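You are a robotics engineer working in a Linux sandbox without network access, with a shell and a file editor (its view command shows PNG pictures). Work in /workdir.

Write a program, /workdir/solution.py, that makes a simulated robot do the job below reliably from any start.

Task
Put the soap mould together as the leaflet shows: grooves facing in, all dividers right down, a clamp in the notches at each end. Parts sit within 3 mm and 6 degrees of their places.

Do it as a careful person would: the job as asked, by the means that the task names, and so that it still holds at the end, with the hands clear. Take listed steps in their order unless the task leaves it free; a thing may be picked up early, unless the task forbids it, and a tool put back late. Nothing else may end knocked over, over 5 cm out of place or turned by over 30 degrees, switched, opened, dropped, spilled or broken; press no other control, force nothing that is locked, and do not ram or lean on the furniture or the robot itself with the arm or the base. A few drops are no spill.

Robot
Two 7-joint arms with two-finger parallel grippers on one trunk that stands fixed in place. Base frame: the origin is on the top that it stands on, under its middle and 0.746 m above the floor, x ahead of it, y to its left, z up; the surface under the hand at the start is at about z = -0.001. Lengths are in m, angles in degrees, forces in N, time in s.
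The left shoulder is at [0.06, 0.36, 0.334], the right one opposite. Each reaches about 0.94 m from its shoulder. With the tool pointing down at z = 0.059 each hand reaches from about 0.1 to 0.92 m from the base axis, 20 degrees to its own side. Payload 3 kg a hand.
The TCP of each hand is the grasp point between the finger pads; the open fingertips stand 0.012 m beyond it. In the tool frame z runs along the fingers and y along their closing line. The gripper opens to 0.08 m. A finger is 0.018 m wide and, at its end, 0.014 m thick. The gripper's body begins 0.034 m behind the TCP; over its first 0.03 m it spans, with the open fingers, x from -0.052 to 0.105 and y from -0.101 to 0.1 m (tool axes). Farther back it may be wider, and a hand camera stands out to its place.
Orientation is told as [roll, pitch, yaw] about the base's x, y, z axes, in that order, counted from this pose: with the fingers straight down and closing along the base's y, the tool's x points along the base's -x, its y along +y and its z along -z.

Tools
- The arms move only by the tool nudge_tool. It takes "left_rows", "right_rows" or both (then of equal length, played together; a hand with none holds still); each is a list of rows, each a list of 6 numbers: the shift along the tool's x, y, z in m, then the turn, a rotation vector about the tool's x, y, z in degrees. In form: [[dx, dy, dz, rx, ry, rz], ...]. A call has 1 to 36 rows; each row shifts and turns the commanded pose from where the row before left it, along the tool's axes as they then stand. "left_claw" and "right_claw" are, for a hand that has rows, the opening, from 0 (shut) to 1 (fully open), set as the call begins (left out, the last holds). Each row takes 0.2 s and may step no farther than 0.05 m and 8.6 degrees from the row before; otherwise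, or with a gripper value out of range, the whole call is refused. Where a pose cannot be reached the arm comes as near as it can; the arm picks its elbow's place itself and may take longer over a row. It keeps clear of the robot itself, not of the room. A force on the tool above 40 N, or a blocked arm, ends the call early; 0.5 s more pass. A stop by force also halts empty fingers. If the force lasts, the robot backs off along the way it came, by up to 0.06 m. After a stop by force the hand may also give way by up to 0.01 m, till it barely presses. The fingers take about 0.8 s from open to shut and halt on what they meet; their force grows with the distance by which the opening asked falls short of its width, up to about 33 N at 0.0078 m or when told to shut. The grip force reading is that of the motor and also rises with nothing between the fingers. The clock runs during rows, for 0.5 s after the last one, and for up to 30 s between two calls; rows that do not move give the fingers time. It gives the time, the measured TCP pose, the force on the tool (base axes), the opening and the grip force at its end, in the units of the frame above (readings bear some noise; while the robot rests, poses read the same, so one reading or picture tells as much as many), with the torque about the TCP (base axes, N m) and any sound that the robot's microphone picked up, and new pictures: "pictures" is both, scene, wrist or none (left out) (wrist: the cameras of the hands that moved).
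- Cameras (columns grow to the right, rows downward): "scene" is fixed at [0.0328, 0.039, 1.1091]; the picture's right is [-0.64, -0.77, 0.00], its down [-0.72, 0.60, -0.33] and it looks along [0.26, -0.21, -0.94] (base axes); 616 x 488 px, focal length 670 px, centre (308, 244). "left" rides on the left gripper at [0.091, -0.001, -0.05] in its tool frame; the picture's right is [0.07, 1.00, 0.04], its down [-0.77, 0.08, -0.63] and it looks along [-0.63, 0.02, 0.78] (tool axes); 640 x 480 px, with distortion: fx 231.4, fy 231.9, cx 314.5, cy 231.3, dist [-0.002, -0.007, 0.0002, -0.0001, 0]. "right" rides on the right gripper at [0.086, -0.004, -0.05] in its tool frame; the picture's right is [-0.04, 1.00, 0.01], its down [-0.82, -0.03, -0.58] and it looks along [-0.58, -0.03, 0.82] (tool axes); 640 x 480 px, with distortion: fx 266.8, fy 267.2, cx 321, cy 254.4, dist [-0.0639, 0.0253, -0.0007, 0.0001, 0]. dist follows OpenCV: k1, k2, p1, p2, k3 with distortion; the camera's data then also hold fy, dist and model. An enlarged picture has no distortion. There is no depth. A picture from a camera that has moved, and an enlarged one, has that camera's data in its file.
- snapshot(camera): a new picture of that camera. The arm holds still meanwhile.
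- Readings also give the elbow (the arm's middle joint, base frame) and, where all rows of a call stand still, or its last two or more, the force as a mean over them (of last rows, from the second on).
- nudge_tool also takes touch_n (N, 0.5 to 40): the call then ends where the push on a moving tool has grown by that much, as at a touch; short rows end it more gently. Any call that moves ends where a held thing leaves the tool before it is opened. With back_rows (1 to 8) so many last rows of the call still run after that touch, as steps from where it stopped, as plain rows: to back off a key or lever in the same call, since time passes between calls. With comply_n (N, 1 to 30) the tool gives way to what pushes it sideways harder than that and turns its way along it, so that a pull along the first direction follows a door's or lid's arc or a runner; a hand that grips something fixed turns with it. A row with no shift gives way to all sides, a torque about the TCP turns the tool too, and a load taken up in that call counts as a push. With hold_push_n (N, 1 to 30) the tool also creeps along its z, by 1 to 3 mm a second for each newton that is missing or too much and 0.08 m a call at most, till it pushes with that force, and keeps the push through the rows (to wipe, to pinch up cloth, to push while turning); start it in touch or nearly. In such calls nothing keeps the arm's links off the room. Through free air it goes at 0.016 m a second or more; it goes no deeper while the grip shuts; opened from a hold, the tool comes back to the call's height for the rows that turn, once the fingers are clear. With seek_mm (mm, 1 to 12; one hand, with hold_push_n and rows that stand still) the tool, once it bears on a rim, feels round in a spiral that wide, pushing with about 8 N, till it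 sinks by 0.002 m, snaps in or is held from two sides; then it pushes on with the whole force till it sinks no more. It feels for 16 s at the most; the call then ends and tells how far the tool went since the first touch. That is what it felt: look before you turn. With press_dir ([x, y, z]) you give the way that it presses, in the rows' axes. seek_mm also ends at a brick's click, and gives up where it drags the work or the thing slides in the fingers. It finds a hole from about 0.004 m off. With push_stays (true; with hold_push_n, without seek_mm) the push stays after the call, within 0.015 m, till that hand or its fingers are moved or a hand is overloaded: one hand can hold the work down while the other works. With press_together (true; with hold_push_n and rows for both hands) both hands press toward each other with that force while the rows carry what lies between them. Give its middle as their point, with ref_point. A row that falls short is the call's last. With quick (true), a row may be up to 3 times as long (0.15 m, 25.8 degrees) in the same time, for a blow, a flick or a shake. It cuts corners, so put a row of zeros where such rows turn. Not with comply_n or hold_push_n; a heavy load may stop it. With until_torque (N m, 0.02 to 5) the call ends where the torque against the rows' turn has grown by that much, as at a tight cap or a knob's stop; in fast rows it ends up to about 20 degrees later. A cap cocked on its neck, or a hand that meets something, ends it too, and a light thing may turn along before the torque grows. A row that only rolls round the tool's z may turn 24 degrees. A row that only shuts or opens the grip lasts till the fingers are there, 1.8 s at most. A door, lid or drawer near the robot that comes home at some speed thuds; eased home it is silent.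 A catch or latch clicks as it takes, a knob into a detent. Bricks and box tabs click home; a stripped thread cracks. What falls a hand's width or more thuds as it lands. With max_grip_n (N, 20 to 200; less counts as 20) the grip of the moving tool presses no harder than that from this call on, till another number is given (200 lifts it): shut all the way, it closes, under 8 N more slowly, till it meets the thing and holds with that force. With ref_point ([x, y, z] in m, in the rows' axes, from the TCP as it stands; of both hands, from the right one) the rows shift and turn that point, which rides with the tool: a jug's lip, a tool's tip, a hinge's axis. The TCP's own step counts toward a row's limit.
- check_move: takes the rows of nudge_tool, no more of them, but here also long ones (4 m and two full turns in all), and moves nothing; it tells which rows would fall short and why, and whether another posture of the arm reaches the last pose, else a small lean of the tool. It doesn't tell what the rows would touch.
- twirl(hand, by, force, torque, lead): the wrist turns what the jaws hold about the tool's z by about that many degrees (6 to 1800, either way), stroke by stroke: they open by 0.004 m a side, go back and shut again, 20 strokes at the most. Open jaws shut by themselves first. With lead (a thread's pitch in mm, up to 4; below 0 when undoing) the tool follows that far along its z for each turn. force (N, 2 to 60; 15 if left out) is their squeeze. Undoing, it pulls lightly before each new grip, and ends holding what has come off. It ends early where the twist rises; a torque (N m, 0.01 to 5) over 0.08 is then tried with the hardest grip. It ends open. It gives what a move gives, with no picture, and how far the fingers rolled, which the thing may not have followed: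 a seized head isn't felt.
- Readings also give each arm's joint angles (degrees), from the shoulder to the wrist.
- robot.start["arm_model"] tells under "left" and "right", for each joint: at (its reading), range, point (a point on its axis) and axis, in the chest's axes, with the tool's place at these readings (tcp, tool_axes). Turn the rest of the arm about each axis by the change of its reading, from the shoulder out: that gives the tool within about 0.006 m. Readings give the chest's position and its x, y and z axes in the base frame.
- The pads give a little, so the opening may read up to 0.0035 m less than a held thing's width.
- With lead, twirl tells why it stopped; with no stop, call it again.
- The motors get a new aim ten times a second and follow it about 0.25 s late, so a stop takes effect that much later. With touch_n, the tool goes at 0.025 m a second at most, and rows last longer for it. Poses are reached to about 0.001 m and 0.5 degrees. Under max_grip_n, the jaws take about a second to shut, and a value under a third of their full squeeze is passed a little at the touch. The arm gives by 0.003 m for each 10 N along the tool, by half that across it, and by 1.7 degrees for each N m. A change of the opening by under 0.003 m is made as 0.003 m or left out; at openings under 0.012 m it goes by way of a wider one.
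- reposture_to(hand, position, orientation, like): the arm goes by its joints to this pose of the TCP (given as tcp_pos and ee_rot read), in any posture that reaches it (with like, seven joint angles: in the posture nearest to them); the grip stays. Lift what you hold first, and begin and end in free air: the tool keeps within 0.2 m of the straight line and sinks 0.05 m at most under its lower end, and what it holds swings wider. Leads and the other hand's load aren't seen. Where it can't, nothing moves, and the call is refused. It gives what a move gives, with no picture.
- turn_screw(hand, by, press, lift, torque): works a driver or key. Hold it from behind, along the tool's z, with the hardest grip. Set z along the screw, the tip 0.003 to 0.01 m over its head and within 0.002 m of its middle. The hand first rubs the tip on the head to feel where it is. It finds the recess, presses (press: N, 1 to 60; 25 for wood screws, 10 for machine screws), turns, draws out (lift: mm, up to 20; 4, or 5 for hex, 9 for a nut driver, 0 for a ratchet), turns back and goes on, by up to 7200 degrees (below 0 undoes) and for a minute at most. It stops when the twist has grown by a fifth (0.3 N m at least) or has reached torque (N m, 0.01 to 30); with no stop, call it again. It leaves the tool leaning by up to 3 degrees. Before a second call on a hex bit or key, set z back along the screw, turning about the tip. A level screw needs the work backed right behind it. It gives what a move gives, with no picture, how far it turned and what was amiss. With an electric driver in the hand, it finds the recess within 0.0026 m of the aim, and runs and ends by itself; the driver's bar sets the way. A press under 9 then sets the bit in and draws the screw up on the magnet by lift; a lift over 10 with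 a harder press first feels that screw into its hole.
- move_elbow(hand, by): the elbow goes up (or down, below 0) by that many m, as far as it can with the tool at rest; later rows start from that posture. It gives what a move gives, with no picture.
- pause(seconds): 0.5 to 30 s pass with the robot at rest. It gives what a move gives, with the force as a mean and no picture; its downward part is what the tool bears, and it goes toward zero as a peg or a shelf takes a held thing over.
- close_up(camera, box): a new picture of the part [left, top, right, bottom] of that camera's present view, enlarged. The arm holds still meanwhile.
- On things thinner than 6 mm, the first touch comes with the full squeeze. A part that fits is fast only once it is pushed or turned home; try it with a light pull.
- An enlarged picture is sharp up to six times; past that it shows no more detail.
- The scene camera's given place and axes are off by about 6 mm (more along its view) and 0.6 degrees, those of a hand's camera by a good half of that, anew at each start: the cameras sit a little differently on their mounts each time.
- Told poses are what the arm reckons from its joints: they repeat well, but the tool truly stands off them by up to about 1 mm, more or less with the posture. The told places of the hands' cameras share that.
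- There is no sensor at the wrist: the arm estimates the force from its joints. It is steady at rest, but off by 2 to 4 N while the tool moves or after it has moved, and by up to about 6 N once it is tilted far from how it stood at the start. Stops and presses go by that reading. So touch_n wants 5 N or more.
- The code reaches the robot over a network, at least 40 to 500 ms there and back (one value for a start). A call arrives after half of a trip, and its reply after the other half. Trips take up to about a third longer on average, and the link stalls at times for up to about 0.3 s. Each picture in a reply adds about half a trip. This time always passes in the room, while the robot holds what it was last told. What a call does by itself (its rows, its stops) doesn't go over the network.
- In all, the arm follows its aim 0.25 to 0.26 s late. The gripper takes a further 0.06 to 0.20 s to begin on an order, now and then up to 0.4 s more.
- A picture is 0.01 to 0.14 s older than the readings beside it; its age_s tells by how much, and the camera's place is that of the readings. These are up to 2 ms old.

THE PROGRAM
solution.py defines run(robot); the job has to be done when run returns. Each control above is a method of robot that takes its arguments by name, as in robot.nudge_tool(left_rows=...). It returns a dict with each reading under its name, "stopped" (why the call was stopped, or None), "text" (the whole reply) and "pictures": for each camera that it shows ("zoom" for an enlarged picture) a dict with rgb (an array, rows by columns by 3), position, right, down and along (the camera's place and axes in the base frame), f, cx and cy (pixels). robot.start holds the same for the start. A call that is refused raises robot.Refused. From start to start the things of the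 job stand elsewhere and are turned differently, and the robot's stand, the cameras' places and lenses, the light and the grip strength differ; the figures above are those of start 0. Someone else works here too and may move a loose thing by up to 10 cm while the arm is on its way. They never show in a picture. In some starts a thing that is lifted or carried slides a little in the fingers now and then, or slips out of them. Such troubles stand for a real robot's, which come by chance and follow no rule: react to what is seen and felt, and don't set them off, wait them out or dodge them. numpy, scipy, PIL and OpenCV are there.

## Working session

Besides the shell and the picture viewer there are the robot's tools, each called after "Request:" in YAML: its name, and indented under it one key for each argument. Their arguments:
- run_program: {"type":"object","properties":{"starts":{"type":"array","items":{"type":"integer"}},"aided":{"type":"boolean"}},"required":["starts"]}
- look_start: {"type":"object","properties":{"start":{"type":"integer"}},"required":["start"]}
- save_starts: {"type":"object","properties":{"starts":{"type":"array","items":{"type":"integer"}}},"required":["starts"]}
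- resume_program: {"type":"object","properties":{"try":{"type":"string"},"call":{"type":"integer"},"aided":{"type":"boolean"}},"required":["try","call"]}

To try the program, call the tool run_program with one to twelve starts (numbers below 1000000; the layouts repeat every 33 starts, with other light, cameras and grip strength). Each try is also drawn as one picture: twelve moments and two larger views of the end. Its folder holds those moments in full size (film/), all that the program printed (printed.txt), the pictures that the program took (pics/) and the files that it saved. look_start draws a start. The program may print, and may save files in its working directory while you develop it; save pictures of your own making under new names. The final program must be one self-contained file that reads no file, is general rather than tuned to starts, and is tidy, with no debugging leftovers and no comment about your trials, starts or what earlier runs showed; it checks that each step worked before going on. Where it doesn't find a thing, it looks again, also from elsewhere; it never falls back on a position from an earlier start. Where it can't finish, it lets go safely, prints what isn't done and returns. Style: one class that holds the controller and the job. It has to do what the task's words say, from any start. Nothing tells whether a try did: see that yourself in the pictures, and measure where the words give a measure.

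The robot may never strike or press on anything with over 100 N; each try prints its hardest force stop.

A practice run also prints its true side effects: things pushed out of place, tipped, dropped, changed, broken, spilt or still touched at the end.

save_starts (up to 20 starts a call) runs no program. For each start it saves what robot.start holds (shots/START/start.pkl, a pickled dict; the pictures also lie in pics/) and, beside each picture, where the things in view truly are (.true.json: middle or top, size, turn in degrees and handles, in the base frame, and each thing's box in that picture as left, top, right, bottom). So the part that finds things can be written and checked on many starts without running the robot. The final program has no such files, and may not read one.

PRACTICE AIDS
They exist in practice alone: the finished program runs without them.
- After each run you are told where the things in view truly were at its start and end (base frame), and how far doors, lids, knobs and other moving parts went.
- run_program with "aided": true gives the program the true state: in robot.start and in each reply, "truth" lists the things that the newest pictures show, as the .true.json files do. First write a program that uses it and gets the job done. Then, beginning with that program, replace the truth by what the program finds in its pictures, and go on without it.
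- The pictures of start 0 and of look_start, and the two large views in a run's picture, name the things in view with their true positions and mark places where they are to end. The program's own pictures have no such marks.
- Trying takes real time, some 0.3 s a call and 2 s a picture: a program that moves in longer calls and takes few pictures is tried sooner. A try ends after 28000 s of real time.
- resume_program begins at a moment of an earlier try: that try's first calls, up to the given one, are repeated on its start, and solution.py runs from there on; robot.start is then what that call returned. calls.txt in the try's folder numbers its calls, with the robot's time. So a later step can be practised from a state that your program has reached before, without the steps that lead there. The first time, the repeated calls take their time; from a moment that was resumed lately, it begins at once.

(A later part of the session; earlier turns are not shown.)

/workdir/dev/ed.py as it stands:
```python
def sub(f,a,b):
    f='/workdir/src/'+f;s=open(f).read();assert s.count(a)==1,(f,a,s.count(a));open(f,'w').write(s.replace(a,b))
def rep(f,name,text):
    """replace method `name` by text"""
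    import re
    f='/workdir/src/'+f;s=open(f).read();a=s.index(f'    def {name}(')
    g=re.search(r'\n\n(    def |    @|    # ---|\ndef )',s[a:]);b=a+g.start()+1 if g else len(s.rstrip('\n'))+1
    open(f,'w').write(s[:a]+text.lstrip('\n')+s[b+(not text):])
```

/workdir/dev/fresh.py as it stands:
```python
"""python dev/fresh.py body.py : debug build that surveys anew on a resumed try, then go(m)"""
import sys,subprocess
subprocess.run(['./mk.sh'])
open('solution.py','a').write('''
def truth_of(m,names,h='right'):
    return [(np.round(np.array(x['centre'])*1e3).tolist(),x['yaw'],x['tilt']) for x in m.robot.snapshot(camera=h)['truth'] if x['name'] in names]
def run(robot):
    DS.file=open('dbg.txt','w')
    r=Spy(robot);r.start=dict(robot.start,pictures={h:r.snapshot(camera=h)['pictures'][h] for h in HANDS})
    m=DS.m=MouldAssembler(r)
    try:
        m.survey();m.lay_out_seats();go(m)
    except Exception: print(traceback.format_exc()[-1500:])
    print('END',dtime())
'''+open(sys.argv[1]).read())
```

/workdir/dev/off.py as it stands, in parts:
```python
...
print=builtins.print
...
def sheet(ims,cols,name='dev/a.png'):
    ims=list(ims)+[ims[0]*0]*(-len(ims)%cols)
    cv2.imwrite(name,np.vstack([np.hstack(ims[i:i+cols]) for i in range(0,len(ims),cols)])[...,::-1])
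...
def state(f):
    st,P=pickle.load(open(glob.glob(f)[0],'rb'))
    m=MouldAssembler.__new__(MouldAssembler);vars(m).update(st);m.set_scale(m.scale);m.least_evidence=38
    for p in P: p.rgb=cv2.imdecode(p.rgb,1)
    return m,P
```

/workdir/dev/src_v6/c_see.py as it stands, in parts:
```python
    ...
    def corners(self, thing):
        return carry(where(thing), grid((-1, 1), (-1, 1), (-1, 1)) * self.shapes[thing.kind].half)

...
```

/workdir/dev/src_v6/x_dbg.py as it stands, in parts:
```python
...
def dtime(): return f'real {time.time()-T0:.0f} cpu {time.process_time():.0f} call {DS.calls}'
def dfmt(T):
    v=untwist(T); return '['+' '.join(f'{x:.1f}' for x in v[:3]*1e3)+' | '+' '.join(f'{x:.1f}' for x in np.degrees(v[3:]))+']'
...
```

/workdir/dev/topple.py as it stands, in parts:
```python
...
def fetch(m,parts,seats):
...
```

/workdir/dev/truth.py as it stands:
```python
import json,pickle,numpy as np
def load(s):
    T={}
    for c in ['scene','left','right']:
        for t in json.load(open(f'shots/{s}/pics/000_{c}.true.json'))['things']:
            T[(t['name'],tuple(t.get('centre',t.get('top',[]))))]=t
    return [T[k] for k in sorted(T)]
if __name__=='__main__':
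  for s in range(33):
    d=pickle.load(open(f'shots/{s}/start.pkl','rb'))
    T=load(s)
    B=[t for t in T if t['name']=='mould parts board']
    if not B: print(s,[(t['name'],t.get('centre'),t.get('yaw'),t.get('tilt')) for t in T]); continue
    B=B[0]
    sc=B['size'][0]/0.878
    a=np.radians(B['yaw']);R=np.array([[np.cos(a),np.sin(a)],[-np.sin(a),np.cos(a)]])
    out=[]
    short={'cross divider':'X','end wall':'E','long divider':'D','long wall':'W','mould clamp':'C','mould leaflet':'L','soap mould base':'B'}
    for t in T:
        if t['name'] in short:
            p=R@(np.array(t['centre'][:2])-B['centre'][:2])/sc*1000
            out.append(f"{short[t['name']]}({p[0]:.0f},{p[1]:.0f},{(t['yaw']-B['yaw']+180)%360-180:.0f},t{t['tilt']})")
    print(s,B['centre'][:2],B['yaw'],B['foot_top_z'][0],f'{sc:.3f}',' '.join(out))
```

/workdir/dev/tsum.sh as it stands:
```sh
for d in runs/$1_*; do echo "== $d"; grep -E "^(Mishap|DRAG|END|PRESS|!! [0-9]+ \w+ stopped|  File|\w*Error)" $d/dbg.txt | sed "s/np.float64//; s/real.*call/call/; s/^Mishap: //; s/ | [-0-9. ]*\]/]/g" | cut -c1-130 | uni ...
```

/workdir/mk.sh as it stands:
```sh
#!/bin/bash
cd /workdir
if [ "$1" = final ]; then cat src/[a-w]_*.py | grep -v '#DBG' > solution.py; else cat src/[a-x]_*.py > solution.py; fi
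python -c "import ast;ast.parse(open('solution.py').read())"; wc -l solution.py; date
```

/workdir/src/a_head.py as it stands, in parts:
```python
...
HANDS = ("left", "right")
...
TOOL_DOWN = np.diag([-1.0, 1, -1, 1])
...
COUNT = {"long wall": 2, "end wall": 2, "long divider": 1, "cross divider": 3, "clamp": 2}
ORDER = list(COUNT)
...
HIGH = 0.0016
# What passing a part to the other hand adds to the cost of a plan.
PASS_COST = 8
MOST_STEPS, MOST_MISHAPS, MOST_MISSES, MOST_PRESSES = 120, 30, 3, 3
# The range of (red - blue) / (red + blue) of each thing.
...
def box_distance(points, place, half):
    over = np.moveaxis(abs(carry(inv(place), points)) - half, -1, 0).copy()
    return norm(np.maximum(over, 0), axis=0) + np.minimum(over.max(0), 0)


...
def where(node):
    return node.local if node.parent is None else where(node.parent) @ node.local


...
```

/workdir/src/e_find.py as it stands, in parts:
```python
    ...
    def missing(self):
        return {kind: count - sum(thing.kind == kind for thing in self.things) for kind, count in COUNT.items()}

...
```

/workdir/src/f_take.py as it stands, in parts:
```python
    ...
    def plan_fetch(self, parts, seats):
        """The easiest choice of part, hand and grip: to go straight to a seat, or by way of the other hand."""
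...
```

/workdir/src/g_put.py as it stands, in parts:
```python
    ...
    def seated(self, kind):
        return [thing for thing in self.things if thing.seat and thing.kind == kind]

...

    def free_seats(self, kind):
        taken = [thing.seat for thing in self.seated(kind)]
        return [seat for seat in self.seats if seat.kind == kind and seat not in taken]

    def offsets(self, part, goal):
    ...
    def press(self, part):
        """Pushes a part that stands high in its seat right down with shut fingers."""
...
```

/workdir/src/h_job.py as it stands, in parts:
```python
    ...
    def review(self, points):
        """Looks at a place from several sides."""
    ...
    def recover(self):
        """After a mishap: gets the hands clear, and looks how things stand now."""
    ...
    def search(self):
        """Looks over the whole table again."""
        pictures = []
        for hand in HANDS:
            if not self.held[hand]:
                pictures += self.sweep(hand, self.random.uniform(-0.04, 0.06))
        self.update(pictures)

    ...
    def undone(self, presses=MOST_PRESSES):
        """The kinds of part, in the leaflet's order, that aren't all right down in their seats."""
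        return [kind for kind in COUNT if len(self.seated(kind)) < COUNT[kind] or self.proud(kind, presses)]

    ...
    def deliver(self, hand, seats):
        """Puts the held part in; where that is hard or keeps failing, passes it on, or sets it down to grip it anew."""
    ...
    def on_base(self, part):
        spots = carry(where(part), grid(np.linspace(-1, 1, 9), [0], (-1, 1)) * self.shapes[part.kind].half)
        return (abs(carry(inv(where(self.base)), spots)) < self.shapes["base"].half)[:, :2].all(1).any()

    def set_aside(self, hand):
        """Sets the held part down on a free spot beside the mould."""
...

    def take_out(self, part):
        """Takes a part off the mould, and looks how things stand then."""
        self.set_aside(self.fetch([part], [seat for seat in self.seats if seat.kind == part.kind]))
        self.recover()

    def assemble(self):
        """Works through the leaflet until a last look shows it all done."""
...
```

```bash
cd /workdir && export OPENBLAS_NUM_THREADS=1 && cat > /tmp/a.py <<'E'
__name__='y'
exec(open('dev/off.py').read());DS.save=False
m,P=state('runs/058_start1986/d065_update.pkl')
sheet([p.rgb[::-1,::-1] for p in P],3)
for t in m.things: print(t.kind,dfmt(where(t)),getattr(t,'failures',0))
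print(m.table)
E
python /tmp/a.py
```

```text
base [267.4 111.6 14.0 | -1.6 0.0 -9.7] 0
leaflet [505.8 91.4 128.9 | -24.0 22.9 -85.1] 0
long wall [255.8 46.3 42.5 | -2.8 0.1 -9.4] 0
clamp [245.1 -367.8 14.9 | 1.5 -4.0 48.2] 0
long wall [278.1 178.9 38.1 | 0.0 3.1 170.5] 0
end wall [172.6 129.5 44.2 | -1.4 -1.4 -99.9] 0
cross divider [300.3 -249.1 21.8 | -1.8 82.5 -157.3] 1
cross divider [220.8 120.3 49.3 | -1.4 -1.3 -99.7] 0
end wall [362.5 97.2 44.4 | -0.9 1.7 80.1] 0
clamp [272.5 -294.1 20.1 | 0.1 0.2 -165.7] 0
long divider [267.1 113.2 49.4 | 0.0 3.0 170.7] 0
cross divider [266.8 113.8 49.3 | -1.6 -1.5 -99.5] 0
-0.005847883211080799
```

View /workdir/dev/a.png

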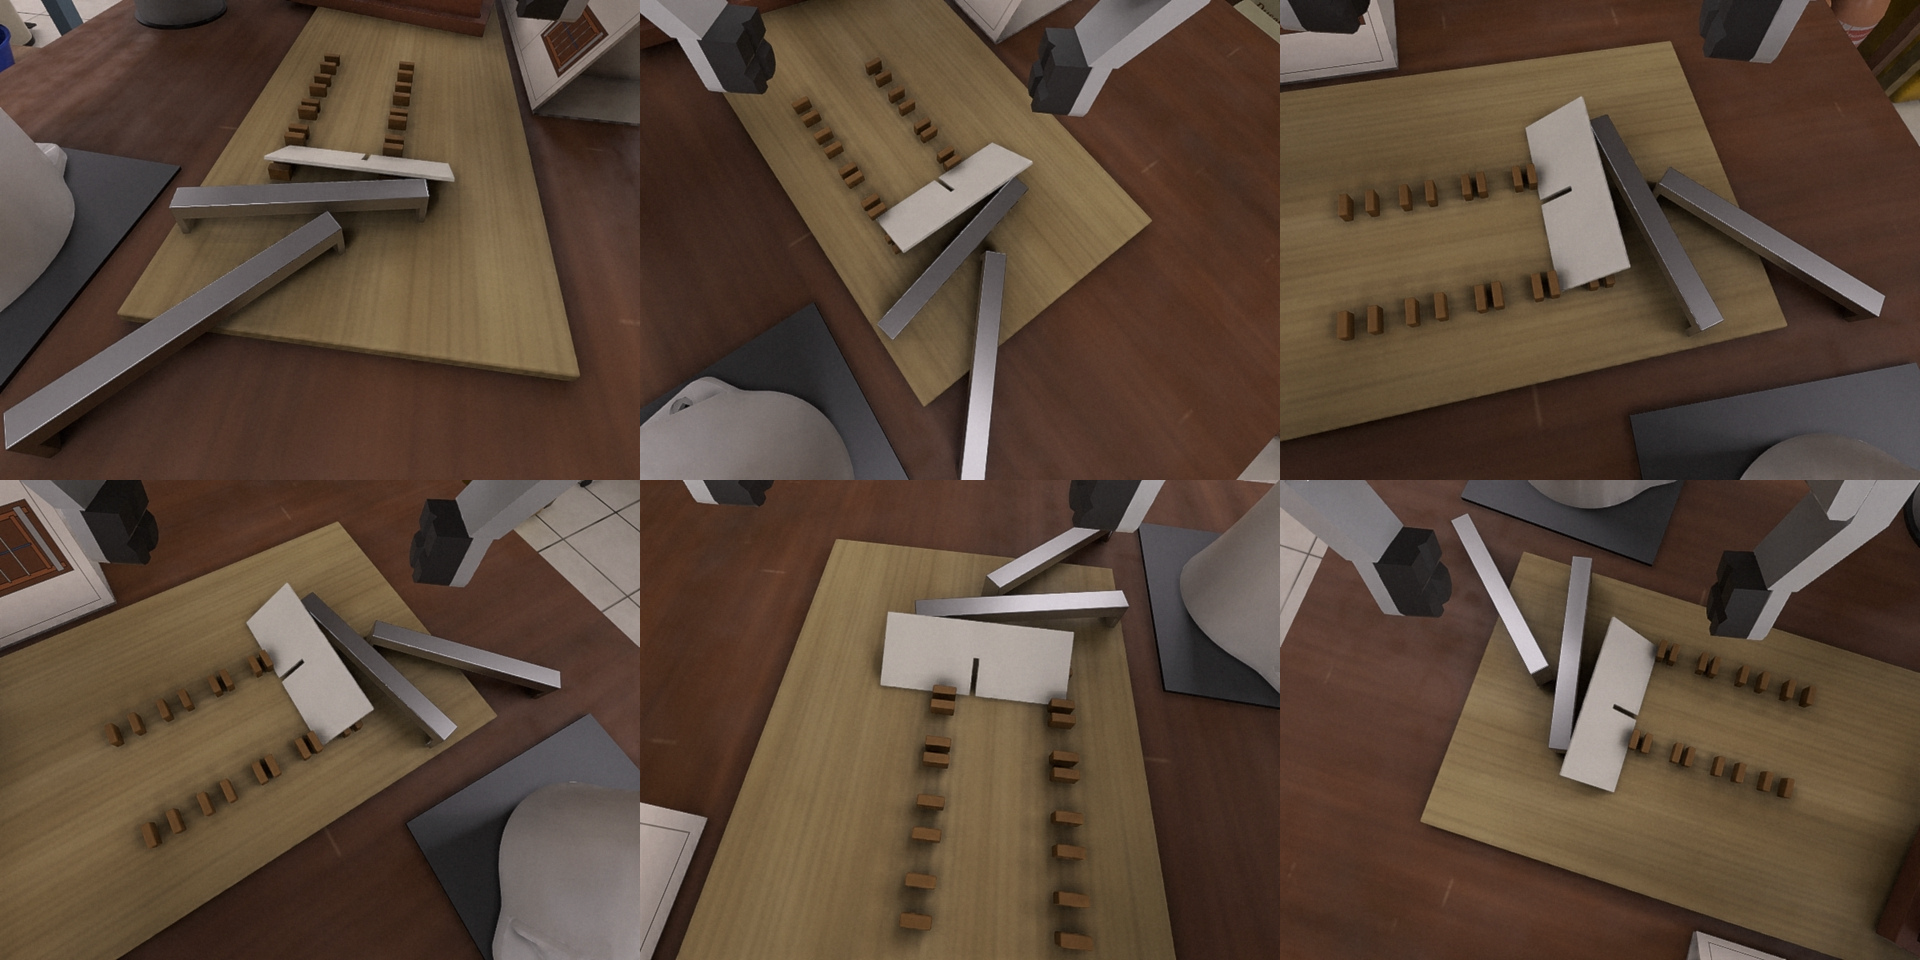

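```bash
cd /workdir && export OPENBLAS_NUM_THREADS=1 && cat > /tmp/a.py <<'E'
__name__='y'
exec(open('dev/off.py').read());DS.save=False
for f,kind in (('runs/058_start1986/d066_update.pkl','cross divider'),('dev/state1020.pkl','end wall'),('dev/state150.pkl',None)):
    m,P=state(f)
    kind=kind or m.undone()[0]
    parts=[t for t in m.things if t.kind==kind and not t.seat];seats=m.free_seats(kind)
    def show(tag):
        t=time.time();p=m.plan_fetch(parts,seats);print(tag,p and (p.hand,round(p.cost,1),dfmt(p.grip.tool@TOOL_DOWN),round(p.grip.lean)),round(time.time()-t,1))
    print(f,kind,[(dfmt(where(p)),p.failures) for p in parts])
    show('all')
    for o in [t for t in m.things if t.kind in COUNT and not t.seat and t not in parts]:
        m.things.remove(o);show(o.kind+dfmt(where(o)));m.things.append(o)
    keep=m.things;m.things=[t for t in keep if t.kind not in COUNT or t.seat or t in parts];show('none')
E
python /tmp/a.py
```

```text
runs/058_start1986/d066_update.pkl cross divider [('[300.1 -249.6 22.4 | -2.1 82.0 -157.5]', 1)]
all ('left', np.float64(36.5), '[41.5 0.0 19.7 | 0.0 10.0 0.0]', 55) 1.4
clamp[245.1 -367.8 14.9 | 1.5 -4.0 48.2] ('left', np.float64(35.8), '[41.5 0.0 19.7 | 0.0 10.0 0.0]', 55) 1.3
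clamp[272.5 -294.1 20.1 | 0.1 0.2 -165.7] ('right', np.float64(14.9), '[-19.8 0.0 20.4 | 0.0 -20.0 0.0]', 55) 0.9
none ('left', np.float64(14.7), '[19.8 0.0 20.4 | -31.3 -0.0 177.3]', 55) 0.9
dev/state1020.pkl end wall [('[305.6 -132.6 17.0 | 3.4 125.8 125.6]', 0)]
all None 0.4
cross divider[314.1 -258.5 25.7 | -8.7 -0.5 6.2] None 0.4
cross divider[306.6 -190.5 25.5 | -8.7 -0.5 6.3] None 0.3
long divider[325.6 337.7 26.5 | 0.3 0.2 101.3] None 0.4
cross divider[310.9 -224.4 25.7 | -8.6 -0.5 6.2] None 0.4
clamp[321.8 -316.3 14.2 | 0.2 3.1 175.1] None 0.4
clamp[339.6 -415.7 8.9 | 3.5 2.7 -77.9] None 0.4
none None 0.3
dev/state150.pkl end wall [('[239.6 -239.9 23.4 | -0.1 0.0 -1.0]', 0)]
all ('left', np.float64(8.3), '[36.9 0.0 22.0 | 31.3 0.0 177.3]', 0) 0.9
clamp[236.7 -537.4 11.7 | 4.5 -2.2 119.0] ('left', np.float64(8.3), '[36.9 0.0 22.0 | 31.3 0.0 177.3]', 0) 0.9
clamp[259.7 -429.7 16.8 | 0.6 -2.7 -168.6] ('left', np.float64(8.3), '[36.9 0.0 22.0 | 31.3 0.0 177.3]', 0) 0.9
cross divider[232.1 -396.8 15.3 | 106.3 9.5 13.6] ('left', np.float64(8.3), '[36.9 0.0 22.0 | 31.3 0.0 177.3]', 0) 0.9
none ('left', np.float64(8.3), '[36.9 0.0 22.0 | 31.3 0.0 177.3]', 0) 0.9
```

```bash
cd /workdir && export OPENBLAS_NUM_THREADS=1 && cat dev/ed.py && cat > /tmp/e.py <<'E'
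exec(open('dev/ed.py').read())
rep('h_job.py','advance','''    def in_the_way(self, parts, seats):
        """A later part that has to make way: one that is on the mould, or hems in parts that proved hard to take."""
        def cost(*wish):
            plan = self.plan_fetch(*wish)
            return plan.cost if plan else np.inf

        later = [thing for thing in self.things if thing.kind in ORDER[ORDER.index(parts[0].kind) + 1:]]
        on_mould = [thing for thing in later if self.on_base(thing)]
        if on_mould or not all(part.failures for part in parts):
            return max(on_mould, key=lambda part: (ORDER.index(part.kind), where(part)[2, 3]), default=None)
        limit = cost(parts, seats) - ASIDE_COST
        for other in later if limit > 0 else ():
            self.things.remove(other)
            helps = cost(parts, seats) + 3 * other.failures < limit
            self.things.append(other)
            if helps and other.failures < 3 and cost([other], self.seats_of(other.kind)) < limit:
                return other
        return None

    def advance(self, kind):
        """Does the next thing needed for a step of the leaflet."""
        holder = next((hand for hand in HANDS if self.held[hand]), None)
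        seats = self.free_seats(kind)
        proud = self.proud(kind, MOST_PRESSES)
        loose = [thing for thing in self.things if thing.kind == kind and not thing.seat]
        loose = [part for part in loose if self.on_base(part) and part.failures < 4] or loose
        if holder and self.held[holder].kind != kind:
            self.set_aside(holder)
        elif holder:
            self.deliver(holder, seats)
        elif proud:
            proud[0].presses += 1
            self.press(proud[0])
            self.review(self.corners(self.base))
        elif loose:
            obstacle = self.in_the_way(loose, seats)
            if obstacle:
                self.set_aside(self.fetch([obstacle], self.seats_of(obstacle.kind)))
                self.recover()
            else:
                self.fetch(loose, seats)
        else:
            self.search()
            if self.missing()[kind] == len(seats):
                self.least_evidence /= 2
                raise RuntimeError(f"no {kind} is to be found")
''')
sub('h_job.py','''    def take_out(self, part):
        """Takes a part off the mould, and looks how things stand then."""
        self.set_aside(self.fetch([part], [seat for seat in self.seats if seat.kind == part.kind]))
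        self.recover()

''','')
sub('h_job.py','helps = cost(parts, seats) + 3 * other.failures < limit','helps = cost(parts, seats) < limit')
sub('g_put.py','''    def free_seats(self, kind):
        taken = [thing.seat for thing in self.seated(kind)]
        return [seat for seat in self.seats if seat.kind == kind and seat not in taken]
''','''    def seats_of(self, kind):
        return [seat for seat in self.seats if seat.kind == kind]

    def free_seats(self, kind):
        taken = [thing.seat for thing in self.seated(kind)]
        return [seat for seat in self.seats_of(kind) if seat not in taken]
''')
sub('a_head.py','''# What passing a part to the other hand adds to the cost of a plan.
PASS_COST = 8
''','''# What it adds to the cost of a plan to pass a part to the other hand, or to move another part aside first.
PASS_COST, ASIDE_COST = 8, 12
''')
E
python /tmp/e.py && ./mk.sh final && python dev/arity.py; grep -n "def in_the_way" -A52 src/h_job.py | head -70; sed -n 715,722p runs/058_start1986/calls.txt; head -3 runs/058_start1986/calls.txt;  wc -l runs/058_start1986/calls.txt
```

```text
def sub(f,a,b):
    f='/workdir/src/'+f;s=open(f).read();assert s.count(a)==1,(f,a,s.count(a));open(f,'w').write(s.replace(a,b))
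def rep(f,name,text):
    """replace method `name` by text"""
    import re
    f='/workdir/src/'+f;s=open(f).read();a=s.index(f'    def {name}(')
    g=re.search(r'\n\n(    def |    @|    # ---|\ndef )',s[a:]);b=a+g.start()+1 if g else len(s.rstrip('\n'))+1
    open(f,'w').write(s[:a]+text.lstrip('\n')+s[b+(not text):])
1767 solution.py
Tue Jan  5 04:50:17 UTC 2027
undefined set()
long [] leftovers []
87:    def in_the_way(self, parts, seats):
88-        """A later part that has to make way: one that is on the mould, or hems in parts that proved hard to take."""
89-        def cost(*wish):
90-            plan = self.plan_fetch(*wish)
91-            return plan.cost if plan else np.inf
92-
93-        later = [thing for thing in self.things if thing.kind in ORDER[ORDER.index(parts[0].kind) + 1:]]
94-        on_mould = [thing for thing in later if self.on_base(thing)]
95-        if on_mould or not all(part.failures for part in parts):
96-            return max(on_mould, key=lambda part: (ORDER.index(part.kind), where(part)[2, 3]), default=None)
97-        limit = cost(parts, seats) - ASIDE_COST
98-        for other in later if limit > 0 else ():
99-            self.things.remove(other)
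100-            helps = cost(parts, seats) < limit
101-            self.things.append(other)
102-            if helps and other.failures < 3 and cost([other], self.seats_of(other.kind)) < limit:
103-                return other
104-        return None
105-
106-    def advance(self, kind):
107-        """Does the next thing needed for a step of the leaflet."""
108-        holder = next((hand for hand in HANDS if self.held[hand]), None)
109-        seats = self.free_seats(kind)
110-        proud = self.proud(kind, MOST_PRESSES)
111-        loose = [thing for thing in self.things if thing.kind == kind and not thing.seat]
112-        loose = [part for part in loose if self.on_base(part) and part.failures < 4] or loose
113-        if holder and self.held[holder].kind != kind:
114-            self.set_aside(holder)
115-        elif holder:
116-            self.deliver(holder, seats)
117-        elif proud:
118-            proud[0].presses += 1
119-            self.press(proud[0])
120-            self.review(self.corners(self.base))
121-        elif loose:
122-            obstacle = self.in_the_way(loose, seats)
123-            if obstacle:
124-                self.set_aside(self.fetch([obstacle], self.seats_of(obstacle.kind)))
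125-                self.recover()
126-            else:
127-                self.fetch(loose, seats)
128-        else:
129-            self.search()
130-            if self.missing()[kind] == len(seats):
131-                self.least_evidence /= 2
132-                raise RuntimeError(f"no {kind} is to be found")
133-
134-    def deliver(self, hand, seats):
135-        """Puts the held part in; where that is hard or keeps failing, passes it on, or sets it down to grip it anew."""
136-        part = self.held[hand]
137-        part.attempts += 1
138-        plan = part.attempts <= 3 and self.plan_seat(hand, part, inv(part.local), seats)
139-        if part.attempts <= 5 and self.hand_over(hand, seats, plan.cost if plan else np.inf):
715 1006.4 s reposture_to
716 1006.5 s close_up
717 1006.8 s close_up
718 1009.1 s reposture_to
719 1009.3 s close_up
720 1009.6 s close_up
721 1011.6 s reposture_to
722 1011.8 s close_up
1 1.4 s nudge_tool
2 2.7 s nudge_tool
3 4.7 s reposture_to
1813 runs/058_start1986/calls.txt
```

```bash
cd /workdir && cat > dev/body.py <<'E'
def go(m):
    m.snags=[s for s in m.snags if box_distance(s[0][:3,3][None],where(m.base),m.shapes['base'].half)[0]>0.01]
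    seats=m.seats_of('cross divider')
    for i in range(6):
        try:
            part=next(t for t in m.things if t.kind=='cross divider' and not m.on_base(t));part.failures=max(1,part.failures)
            o=m.in_the_way([part],seats);print('OBSTACLE',o and dfmt(where(o)),dtime())
            if o: m.set_aside(m.fetch([o],m.seats_of(o.kind)));m.recover()
            else: m.fetch([part],seats);print('GOT IT');break
        except RuntimeError as e:
            print('Mishap',e)
            for each in m.at_work: each.failures+=1
            m.recover()
E
python dev/fresh.py dev/body.py
```

```text
1865 solution.py
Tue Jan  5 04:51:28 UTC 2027
```

Request:
resume_program:
  try: "056_start1986"
  call: 697
  aided: true

```text
start 1986: the program ran to its end; ended at 1248 s after 134 calls; force stops 0; side effects: sm cross2 is still touched; picture: runs/059_start1986/film.png
truly, at the start (base frame, m): soap mould base middle [0.263, 0.112, 0.017], turned 171.0 degrees; long wall middle [0.279, 0.384, 0.033], turned 93.0 degrees; end wall middle [0.273, -0.106, 0.029], turned 3.0 degrees; mould clamp middle [0.273, -0.294, 0.022], turned -76.0 degrees; long wall middle [0.23, 0.382, 0.033], turned -87.0 degrees; end wall middle [0.275, -0.146, 0.029], turned -177.0 degrees; mould clamp middle [0.246, -0.368, 0.016], turned 138.0 degrees; long divider middle [0.336, 0.377, 0.034], turned -87.0 degrees; cross divider middle [0.277, -0.183, 0.034], turned 3.0 degrees; cross divider middle [0.279, -0.218, 0.034], turned 3.0 degrees; cross divider middle [0.301, -0.247, 0.033], turned 1.0 degrees; mould leaflet middle [0.526, 0.089, 0.13], turned -87.0 degrees; carboy pump middle [0.921, 0.074, 0.259], slid to -0.0 (shut 0.0, open 0.03); mould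 parts board middle [0.294, 0.078, 0.008], turned -87.0 degrees; lantern button middle [0.842, -0.47, 0.161], slid to -0.0 (shut 0.0, open 0.005)
truly, at the end (base frame, m): soap mould base middle [0.267, 0.113, 0.017], turned 170.0 degrees; long wall middle [0.256, 0.044, 0.044], turned -10.0 degrees; end wall middle [0.368, 0.099, 0.048], turned 80.0 degrees; long wall middle [0.284, 0.181, 0.052], turned 170.0 degrees; end wall middle [0.175, 0.131, 0.047], turned -103.0 degrees; mould clamp middle [0.246, -0.368, 0.016], turned 138.0 degrees; long divider middle [0.27, 0.115, 0.052], turned -9.0 degrees; cross divider middle [0.315, 0.093, 0.069], turned 81.0 degrees; cross divider middle [0.27, 0.115, 0.052], turned -102.0 degrees; cross divider middle [0.3, -0.229, 0.134], turned 3.0 degrees; mould parts board middle [0.294, 0.078, 0.008], turned -87.0 degrees; mould leaflet middle [0.526, 0.089, 0.13], turned -87.0 degrees
truly, parts that move: carboy pump slides from 0 (shut) to 30 (open) mm: -0 at the start, -0 to -0 on the way, -0 at the end; lantern button slides from 0 (shut) to 5 (open) mm: -0 at the start, -0 to -0 on the way, -0 at the end
```

```bash
cd /workdir && grep -A40 OBSTACLE runs/059_start1986/dbg.txt | cut -c1-190
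```

```text
OBSTACLE [272.5 -294.5 21.2 | -0.0 -0.2 -165.7] real 123 cpu 43 call 81
FETCH clamp left 13.6 clock 1107.0 real 124 cpu 43 call 81
grasp 2 left clamp 0.93 35.0 [-0.3 0.1 -0.1 | -0.2 0.1 -0.0]
  grip [41.5 0.0 18.0 | 0.0 0.0 0.0] 0 short [0.3 0.7 0.1 | 0.0 0.4 0.0]
  width 0.0152 0.0158 31.9 [1.8, 0.6, 2.2]
  pull 2.2 [ 1.9 -0.4 -0.4]
ASIDE clamp left 49 [436.5 506.6 12.7 | -0.0 0.3 2.9] real 169 cpu 45 call 94
update 3 6 base:70/8 clamp:72/272
update 4 6 base:65/379 long w:75/542 cross :85/194 end wa:74/214 long w:75/510 cross :85/242 end wa:78/158
  choose long divider [90]
found long divider 0.51 0.77 226.5 err[0.4 -0.5 0.0 | -1.3 -0.6 -0.5] ev 90
OBSTACLE None real 214 cpu 52 call 126
FETCH cross divider right 14.6 clock 1222.5 real 215 cpu 53 call 126
grasp 5 right cross divider 0.84 54.5 [-0.1 -0.1 -0.2 | -0.1 -0.1 -0.2]
  grip [-29.6 0.0 20.4 | 0.0 -20.0 0.0] 55 short [0.5 -0.4 -0.2 | -0.2 -0.3 -0.3]
  width 0.003 0.003 32.3 [-0.5, -1.2, 0.4]
  pull 0.4 [-1.3 -0.8 -0.4]
GOT IT
END real 238 cpu 53 call 134
```

```bash
cd /workdir && cp -r src dev/src_v7a && ./mk.sh && echo "DS.save=False;MOST_MISHAPS=15" >> solution.py && df -h . | tail -1
```

```text
1865 solution.py
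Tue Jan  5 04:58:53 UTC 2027
/dev/vda        252G   17G   65G  20% /
```

Request:
run_program:
  starts: [1986,301,309,315,322,328]
  aided: true

```text
start 1986: the program ran to its end; ended at 1051 s after 709 calls; force stops 1, the hardest at 57 N; side effects: none; picture: runs/060_start1986/film.png
truly, at the start (base frame, m): soap mould base middle [0.263, 0.112, 0.017], turned 171.0 degrees; long wall middle [0.279, 0.384, 0.033], turned 93.0 degrees; end wall middle [0.273, -0.106, 0.029], turned 3.0 degrees; mould clamp middle [0.273, -0.294, 0.022], turned -76.0 degrees; long wall middle [0.23, 0.382, 0.033], turned -87.0 degrees; end wall middle [0.275, -0.146, 0.029], turned -177.0 degrees; mould clamp middle [0.246, -0.368, 0.016], turned 138.0 degrees; long divider middle [0.336, 0.377, 0.034], turned -87.0 degrees; cross divider middle [0.277, -0.183, 0.034], turned 3.0 degrees; cross divider middle [0.279, -0.218, 0.034], turned 3.0 degrees; cross divider middle [0.301, -0.247, 0.033], turned 1.0 degrees; mould leaflet middle [0.526, 0.089, 0.13], turned -87.0 degrees; carboy pump middle [0.921, 0.074, 0.259], slid to -0.0 (shut 0.0, open 0.03); mould parts board middle [0.294, 0.078, 0.008], turned -87.0 degrees; lantern button middle [0.842, -0.47, 0.161], slid to -0.0 (shut 0.0, open 0.005)
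truly, at the end (base frame, m): soap mould base middle [0.263, 0.11, 0.017], turned 171.0 degrees; long wall middle [0.273, 0.176, 0.044], turned 171.0 degrees; end wall middle [0.357, 0.095, 0.048], turned 81.0 degrees; mould clamp middle [0.377, 0.091, 0.061], turned 171.0 degrees; long wall middle [0.251, 0.044, 0.043], turned -9.0 degrees; end wall middle [0.167, 0.126, 0.046], turned -99.0 degrees; mould clamp middle [0.146, 0.129, 0.059], turned -9.0 degrees; long divider middle [0.261, 0.11, 0.052], turned -9.0 degrees; cross divider middle [0.308, 0.103, 0.053], turned 81.0 degrees; cross divider middle [0.262, 0.111, 0.052], turned -99.0 degrees; cross divider middle [0.215, 0.118, 0.052], turned -99.0 degrees
truly, parts that move: carboy pump slides from 0 (shut) to 30 (open) mm: -0 at the start, -0 to -0 on the way, -0 at the end; lantern button slides from 0 (shut) to 5 (open) mm: -0 at the start, -0 to -0 on the way, -0 at the end; emergency lamp crank turns from 0 (shut) to 360 (open) degrees: 0 at the start, 0 to 0 on the way, 0 at the end

start 301: the program ran to its end; ended at 717 s after 561 calls; force stops 0; side effects: none; picture: runs/060_start301/film.png
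truly, at the start (base frame, m): soap mould base middle [0.283, -0.06, 0.011], turned -176.0 degrees; long wall middle [0.328, 0.264, 0.027], turned 89.0 degrees; end wall middle [0.286, -0.226, 0.023], turned -1.0 degrees; mould clamp middle [0.263, -0.423, 0.016], turned 71.0 degrees; long wall middle [0.279, 0.265, 0.027], turned -91.0 degrees; end wall middle [0.285, -0.266, 0.023], turned 179.0 degrees; mould clamp middle [0.268, -0.484, 0.016], turned -91.0 degrees; long divider middle [0.384, 0.253, 0.028], turned -91.0 degrees; cross divider middle [0.284, -0.303, 0.028], turned -1.0 degrees; cross divider middle [0.283, -0.339, 0.028], turned -1.0 degrees; cross divider middle [0.282, -0.375, 0.028], turned -1.0 degrees; mould leaflet middle [0.552, -0.049, 0.124], turned -91.0 degrees; carboy pump middle [0.938, -0.108, 0.253], slid to -0.0 (shut 0.0, open 0.03); mould parts board middle [0.32, -0.044, 0.002], turned -91.0 degrees
truly, at the end (base frame, m): soap mould base middle [0.283, -0.06, 0.011], turned -176.0 degrees; long wall middle [0.278, 0.007, 0.037], turned -176.0 degrees; end wall middle [0.379, -0.054, 0.042], turned 94.0 degrees; mould clamp middle [0.166, -0.068, 0.053], turned 4.0 degrees; long wall middle [0.287, -0.127, 0.038], turned 4.0 degrees; end wall middle [0.186, -0.067, 0.041], turned -86.0 degrees; mould clamp middle [0.399, -0.052, 0.056], turned 4.0 degrees; long divider middle [0.282, -0.061, 0.046], turned -176.0 degrees; cross divider middle [0.236, -0.063, 0.046], turned 94.0 degrees; cross divider middle [0.282, -0.06, 0.046], turned -86.0 degrees; cross divider middle [0.329, -0.057, 0.047], turned 94.0 degrees
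truly, parts that move: carboy pump slides from 0 (shut) to 30 (open) mm: -0 at the start, -0 to -0 on the way, -0 at the end

start 309: the program ran to its end; ended at 986 s after 644 calls; force stops 0; side effects: none; picture: runs/060_start309/film.png
truly, at the start (base frame, m): soap mould base middle [0.301, 0.094, 0.013], turned -91.0 degrees; long wall middle [0.336, 0.378, 0.027], turned 96.0 degrees; end wall middle [0.287, -0.078, 0.023], turned -1.0 degrees; mould clamp middle [0.308, -0.252, 0.016], turned 97.0 degrees; long wall middle [0.28, 0.382, 0.027], turned -91.0 degrees; end wall middle [0.286, -0.115, 0.023], turned -2.0 degrees; mould clamp middle [0.239, -0.345, 0.006], turned -131.0 degrees; long divider middle [0.376, 0.371, 0.028], turned -91.0 degrees; cross divider middle [0.286, -0.15, 0.028], turned -1.0 degrees; cross divider middle [0.301, -0.177, 0.027], turned -4.0 degrees; cross divider middle [0.284, -0.217, 0.028], turned -1.0 degrees; mould leaflet middle [0.551, 0.088, 0.126], turned -91.0 degrees; carboy pump middle [0.952, 0.014, 0.255], slid to -0.0 (shut 0.0, open 0.03); lantern button middle [0.819, -0.514, 0.156], slid to -0.0 (shut 0.0, open 0.005); mould parts board middle [0.319, 0.093, 0.004], turned -91.0 degrees
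truly, at the end (base frame, m): soap mould base middle [0.301, 0.095, 0.013], turned -91.0 degrees; long wall middle [0.238, 0.096, 0.038], turned -91.0 degrees; end wall middle [0.3, 0.005, 0.042], turned -1.0 degrees; mould clamp middle [0.299, -0.014, 0.054], turned 89.0 degrees; long wall middle [0.364, 0.095, 0.038], turned 89.0 degrees; end wall middle [0.304, 0.186, 0.042], turned 179.0 degrees; mould clamp middle [0.304, 0.205, 0.054], turned -91.0 degrees; long divider middle [0.302, 0.095, 0.046], turned 89.0 degrees; cross divider middle [0.302, 0.095, 0.046], turned 179.0 degrees; cross divider middle [0.303, 0.139, 0.046], turned 179.0 degrees; cross divider middle [0.301, 0.051, 0.046], turned 179.0 degrees
truly, parts that move: carboy pump slides from 0 (shut) to 30 (open) mm: -0 at the start, -0 to -0 on the way, -0 at the end; lantern button slides from 0 (shut) to 5 (open) mm: -0 at the start, -0 to -0 on the way, -0 at the end; emergency lamp crank turns from 0 (shut) to 360 (open) degrees: 0 at the start, 0 to 0 on the way, 0 at the end

start 315: the program ran to its end; ended at 744 s after 559 calls; force stops 0; side effects: none; picture: runs/060_start315/film.png
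truly, at the start (base frame, m): soap mould base middle [0.262, -0.075, 0.014], turned -91.0 degrees; long wall middle [0.278, 0.239, 0.028], turned 89.0 degrees; end wall middle [0.241, -0.241, 0.024], turned 0.0 degrees; mould clamp middle [0.259, -0.429, 0.018], turned 101.0 degrees; long wall middle [0.229, 0.239, 0.028], turned -91.0 degrees; end wall middle [0.24, -0.28, 0.024], turned 179.0 degrees; mould clamp middle [0.236, -0.537, 0.012], turned -151.0 degrees; long divider middle [0.333, 0.228, 0.029], turned -91.0 degrees; cross divider middle [0.24, -0.316, 0.029], turned -1.0 degrees; cross divider middle [0.239, -0.351, 0.029], turned -1.0 degrees; cross divider middle [0.239, -0.386, 0.029], turned -1.0 degrees; mould leaflet middle [0.505, -0.066, 0.126], turned -91.0 degrees; carboy pump middle [0.892, -0.113, 0.255], slid to -0.0 (shut 0.0, open 0.03); mould parts board middle [0.273, -0.062, 0.005], turned -91.0 degrees
truly, at the end (base frame, m): soap mould base middle [0.262, -0.075, 0.014], turned -91.0 degrees; long wall middle [0.196, -0.074, 0.04], turned -91.0 degrees; end wall middle [0.264, 0.019, 0.044], turned 179.0 degrees; mould clamp middle [0.259, -0.191, 0.057], turned 89.0 degrees; long wall middle [0.327, -0.077, 0.04], turned 89.0 degrees; end wall middle [0.26, -0.17, 0.044], turned -1.0 degrees; mould clamp middle [0.264, 0.039, 0.057], turned -92.0 degrees; long divider middle [0.262, -0.076, 0.049], turned -91.0 degrees; cross divider middle [0.263, -0.03, 0.049], turned -1.0 degrees; cross divider middle [0.261, -0.122, 0.049], turned -1.0 degrees; cross divider middle [0.262, -0.076, 0.049], turned -1.0 degrees
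truly, parts that move: carboy pump slides from 0 (shut) to 30 (open) mm: -0 at the start, -0 to -0 on the way, -0 at the end; lantern button slides from 0 (shut) to 5 (open) mm: -0 at the start, -0 to -0 on the way, -0 at the end

start 322: the program ran to its end; ended at 691 s after 551 calls; force stops 0; side effects: none; picture: runs/060_start322/film.png
truly, at the start (base frame, m): soap mould base middle [0.321, -0.035, 0.011], turned -80.0 degrees; long wall middle [0.283, 0.286, 0.026], turned 100.0 degrees; end wall middle [0.343, -0.198, 0.022], turned 11.0 degrees; mould clamp middle [0.371, -0.396, 0.015], turned -67.0 degrees; long wall middle [0.235, 0.277, 0.026], turned -79.0 degrees; end wall middle [0.351, -0.237, 0.022], turned -169.0 degrees; mould clamp middle [0.411, -0.446, 0.01], turned 90.0 degrees; long divider middle [0.34, 0.286, 0.027], turned -79.0 degrees; cross divider middle [0.357, -0.273, 0.027], turned 11.0 degrees; cross divider middle [0.364, -0.308, 0.027], turned 11.0 degrees; cross divider middle [0.37, -0.343, 0.027], turned 11.0 degrees; mould leaflet middle [0.567, 0.028, 0.123], turned -79.0 degrees; mould parts board middle [0.339, -0.014, 0.002], turned -79.0 degrees
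truly, at the end (base frame, m): soap mould base middle [0.321, -0.035, 0.011], turned -80.0 degrees; long wall middle [0.256, -0.046, 0.038], turned -80.0 degrees; end wall middle [0.338, -0.129, 0.042], turned 10.0 degrees; mould clamp middle [0.3, 0.079, 0.055], turned -80.0 degrees; long wall middle [0.386, -0.023, 0.038], turned 100.0 degrees; end wall middle [0.304, 0.059, 0.042], turned -170.0 degrees; mould clamp middle [0.341, -0.149, 0.055], turned 100.0 degrees; long divider middle [0.321, -0.035, 0.047], turned -80.0 degrees; cross divider middle [0.329, -0.08, 0.047], turned -170.0 degrees; cross divider middle [0.321, -0.035, 0.047], turned 10.0 degrees; cross divider middle [0.313, 0.011, 0.047], turned 10.0 degrees

start 328: the program ran to its end; ended at 937 s after 603 calls; force stops 0; side effects: none; picture: runs/060_start328/film.png
truly, at the start (base frame, m): soap mould base middle [0.289, 0.075, 0.012], turned -162.0 degrees; long wall middle [0.303, 0.365, 0.028], turned 94.0 degrees; end wall middle [0.307, -0.118, 0.024], turned 4.0 degrees; mould clamp middle [0.325, -0.305, 0.017], turned 94.0 degrees; long wall middle [0.254, 0.361, 0.028], turned -86.0 degrees; end wall middle [0.309, -0.157, 0.024], turned -176.0 degrees; mould clamp middle [0.341, -0.374, 0.012], turned -50.0 degrees; long divider middle [0.358, 0.359, 0.029], turned -86.0 degrees; cross divider middle [0.312, -0.193, 0.029], turned 4.0 degrees; cross divider middle [0.314, -0.228, 0.029], turned 4.0 degrees; cross divider middle [0.317, -0.263, 0.029], turned 4.0 degrees; mould leaflet middle [0.555, 0.08, 0.125], turned -86.0 degrees; mould parts board middle [0.324, 0.064, 0.004], turned -86.0 degrees; carboy pump middle [0.942, 0.053, 0.255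], slid to -0.0 (shut 0.0, open 0.03); lantern button middle [0.946, -0.462, 0.159], slid to -0.0 (shut 0.0, open 0.005)
truly, at the end (base frame, m): soap mould base middle [0.289, 0.075, 0.012], turned -162.0 degrees; long wall middle [0.268, 0.138, 0.038], turned -162.0 degrees; end wall middle [0.378, 0.105, 0.043], turned 108.0 degrees; mould clamp middle [0.397, 0.112, 0.056], turned -162.0 degrees; long wall middle [0.309, 0.013, 0.039], turned 18.0 degrees; end wall middle [0.198, 0.046, 0.041], turned -72.0 degrees; mould clamp middle [0.18, 0.039, 0.054], turned -162.0 degrees; long divider middle [0.289, 0.075, 0.047], turned 18.0 degrees; cross divider middle [0.332, 0.09, 0.048], turned -72.0 degrees; cross divider middle [0.245, 0.061, 0.047], turned -72.0 degrees; cross divider middle [0.289, 0.076, 0.047], turned -72.0 degrees
truly, parts that move: carboy pump slides from 0 (shut) to 30 (open) mm: -0 at the start, -0 to -0 on the way, -0 at the end; lantern button slides from 0 (shut) to 5 (open) mm: -0 at the start, -0 to -0 on the way, -0 at the end
```

```bash
cd /workdir && bash dev/tsum.sh 060; for d in runs/060_*; do awk '/^FETCH/{f=1} f&&/choose/{printf "%s ", $0}' $d/dbg.txt | sed 's/  choose//g'; echo; done | cut -c1-700
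```

```text
== runs/060_start1986
the cross divider is not where it was;the fingers missed the cross divider;END call 709 OK [1.6 1. ];
== runs/060_start301
END call 561 OK [1.4 2. ];
== runs/060_start309
the cross divider is not where it was;END call 644 OK [1.5 0.3];
== runs/060_start315
END call 559 OK [1.9 0.8];
== runs/060_start322
END call 551 OK [1.2 0.4];
== runs/060_start328
the fingers missed the clamp;END call 603 OK [1.4 1. ];
 long wall [36, 13, 2, 19]  long wall [51, 28, 13, 33]  end wall [31, 24]  end wall [40, 23]  long divider [42, 29]  cross divider [43, 29]  cross divider [46, 29]  cross divider [139, 109]  cross divider [50, 35]  clamp [23, -1]  clamp [29, -20] 
 long wall [38, 21, 12, 28]  long wall [45, 24, 10, 29]  end wall [23, 18]  end wall [28, 21]  long divider [37, 25]  cross divider [52, 41]  cross divider [46, 36]  cross divider [55, 46]  clamp [20, 3]  clamp [33, -8] 
 long wall [32, 8, 1, 21]  long wall [29, 7, 0, 19]  end wall [32, 26]  end wall [27, 19]  long divider [35, 19]  cross divider [113, 86]  cross divider [38, 30]  cross divider [41, 30]  cross divider [45, 28]  clamp [32, 1]  clamp [28, -1] 
 long wall [32, 10, 7, 22]  long wall [53, 33, 27, 49]  end wall [39, 31]  end wall [32, 24]  long divider [43, 28]  cross divider [48, 33]  cross divider [44, 32]  cross divider [51, 34]  clamp [48, -2]  clamp [30, -1] 
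 long wall [39, 12, 3, 26]  long wall [44, 18, 10, 32]  end wall [32, 24]  end wall [37, 27]  long divider [36, 22]  cross divider [47, 33]  cross divider [40, 29]  cross divider [36, 22]  clamp [27, -4]  clamp [36, 8] 
 long wall [48, 28, 13, 29]  long wall [48, 27, 15, 35]  end wall [20, 16]  end wall [36, 24]  long divider [59, 37]  cross divider [48, 31]  cross divider [55, 38]  cross divider [42, 29]  clamp [80, -27]  clamp [38, 0]  clamp [23, -14] 
```

```bash
cd /workdir && grep -n -B3 -A3 "^!!\|^Mishap" runs/060_start1986/dbg.txt | cut -c1-260 | head -70; grep -i -n "force\|stop" runs/060_start1986/calls.txt | head; cat runs/060_start1986/printed.txt | head
```

```text
54-  width 0.0118 0.0119 32.4 [4.5, -1.3, 1.0]
55-  pull 1.0 [ 3.5 -1.9 -0.1]
56-HANDOVER long wall left [[50.0, -25.0, 1.0, 147.0, 14.0, 70.0, 17.0], [28.0, 8.0, 4.0, 120.0, 36.0, 86.0, -131.0]] real 214 cpu 35 call 134
57:!! REFUSED reposture_to it found no way there; nothing moved
58-    left [62.0, 32.0, -91.0, 150.0, 41.0, 104.0, -111.0] -> [56.0, -1.0, -48.0, 145.0, 26.0, 98.0, -50.0] other [-1.0, -36.0, -34.0, 146.0, -21.0, 66.0, -21.0] [0.291 0.23  0.23 ] [ 77.  89.  99. 103. 100. 100. 103. 109.]
59-grasp 9 right long wall 0.71 137.5 [0.4 -0.1 -0.1 | -0.5 0.1 0.1]
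60-  grip [49.4 0.0 17.7 | 0.0 0.0 180.0] 0 short [-0.2 0.0 0.7 | -0.0 0.3 0.0]
--
154-SEAT True [[-1.0, -0.8, 0.0], [-1.0, -0.5, 0.2]]
155-FETCH cross divider left 5.8 clock 553.4 real 732 cpu 64 call 408
156-grasp 49 left cross divider 0.1 45.5 [0.0 -0.0 0.0 | 0.0 -0.0 -0.0]
157:Mishap: the cross divider is not where it was
158-    real 740 cpu 64 call 413
159-update 50 6 base:54/35 cross :23/284 clamp:81/258 clamp:73/247
160-  choose cross divider [139, 109]
--
164-grasp 52 left cross divider 0.92 54.5 [-0.2 -0.0 -0.1 | 0.3 0.0 0.1]
165-  grip [41.5 0.0 19.7 | 0.0 10.0 0.0] 55 short [-0.5 -0.0 -7.0 | 0.1 0.3 0.1]
166-  width 0.0207 0.003 0.1 [1.0, -1.7, -0.4]
167:Mishap: the fingers missed the cross divider
168-    real 807 cpu 69 call 459
169-update 53 6 base:61/17 clamp:83/219 clamp:74/234 cross :87/309
170-update 54 6 base:53/541 cross :91/164 cross :94/159 long w:74/490 long w:75/496 long d:84/306 end wa:72/148 end wa:82/162
--
181-  grip [-29.7 0.0 20.4 | 0.0 -20.0 0.0] 55 short [0.2 0.0 -0.2 | 0.0 -0.2 -0.1]
182-  width 0.003 0.003 31.5 [-3.3, 14.2, 1.0]
183-  pull 1.0 [-1.6  0.5 -0.4]
184:!! REFUSED reposture_to it found no way there; nothing moved
185-    right [26.0, -18.0, 20.0, 156.0, 10.0, 42.0, -96.0] -> [29.0, 4.0, 42.0, 155.0, 3.0, 2.0, -14.0] other [-1.0, -36.0, -34.0, 146.0, -21.0, 66.0, -21.0] [0.211 0.088 0.155] [119. 120. 122. 123. 124. 126. 127. 128.]
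186-   m 59 36 75 85 76 75 91 0 81 90 inhand [-1.4 -0.0 -0.6 | 0.1 0.1 -0.1] miss [-0.2 0.1 0.4 | 0.2 0.3 -0.1] F [[0.0, 1.0, 1.9]] 
187-  choose cross divider [50, 35]
```

```bash
cd /workdir && for d in runs/060_*; do awk '/^FETCH/{f=1} !f&&/choose/{c=$0} !f&&/^found/{if($NF>38 && $5+0>0.5 || ($2=="clamp"&&$4+0>0.5)) printf "%s ", c}' $d/dbg.txt | sed 's/  choose//g'; echo; done | cut -c1-700
```

```text
 cross divider [238, 204]  cross divider [239, 204]  long wall [422, 183, 111, 350]  long wall [442, 192, 115, 367]  long divider [290, 217]  end wall [239, 171]  end wall [226, 169]  cross divider [201, 177]  clamp [175, -32]  clamp [175, -28] 
 long wall [530, 232, 155, 456]  cross divider [199, 165]  long wall [454, 192, 113, 376]  end wall [207, 139]  end wall [192, 136]  cross divider [155, 131]  long divider [267, 187]  cross divider [162, 133]  clamp [135, -2]  clamp [127, -23] 
 end wall [273, 203]  end wall [247, 188]  long wall [452, 242, 178, 388]  cross divider [201, 179]  long wall [418, 184, 120, 353]  cross divider [186, 159]  cross divider [206, 171]  clamp [177, -51]  long divider [159, 110]  clamp [156, -57] 
 end wall [273, 200]  end wall [232, 170]  cross divider [239, 204]  long wall [561, 231, 138, 466]  long wall [590, 264, 169, 492]  long divider [379, 267]  cross divider [167, 146]  cross divider [205, 182]  clamp [131, -20]  clamp [145, -19] 
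 end wall [280, 206]  end wall [261, 193]  cross divider [227, 194]  long wall [435, 207, 132, 365]  long wall [454, 189, 118, 380]  cross divider [212, 178]  clamp [184, -21]  cross divider [208, 186]  long divider [246, 177]  clamp [164, -10] 
 end wall [243, 175]  cross divider [220, 190]  end wall [234, 182]  cross divider [218, 185]  long wall [408, 165, 99, 343]  long divider [270, 194]  cross divider [214, 184]  long wall [390, 149, 88, 331]  clamp [201, -32]  clamp [161, -35] 
```

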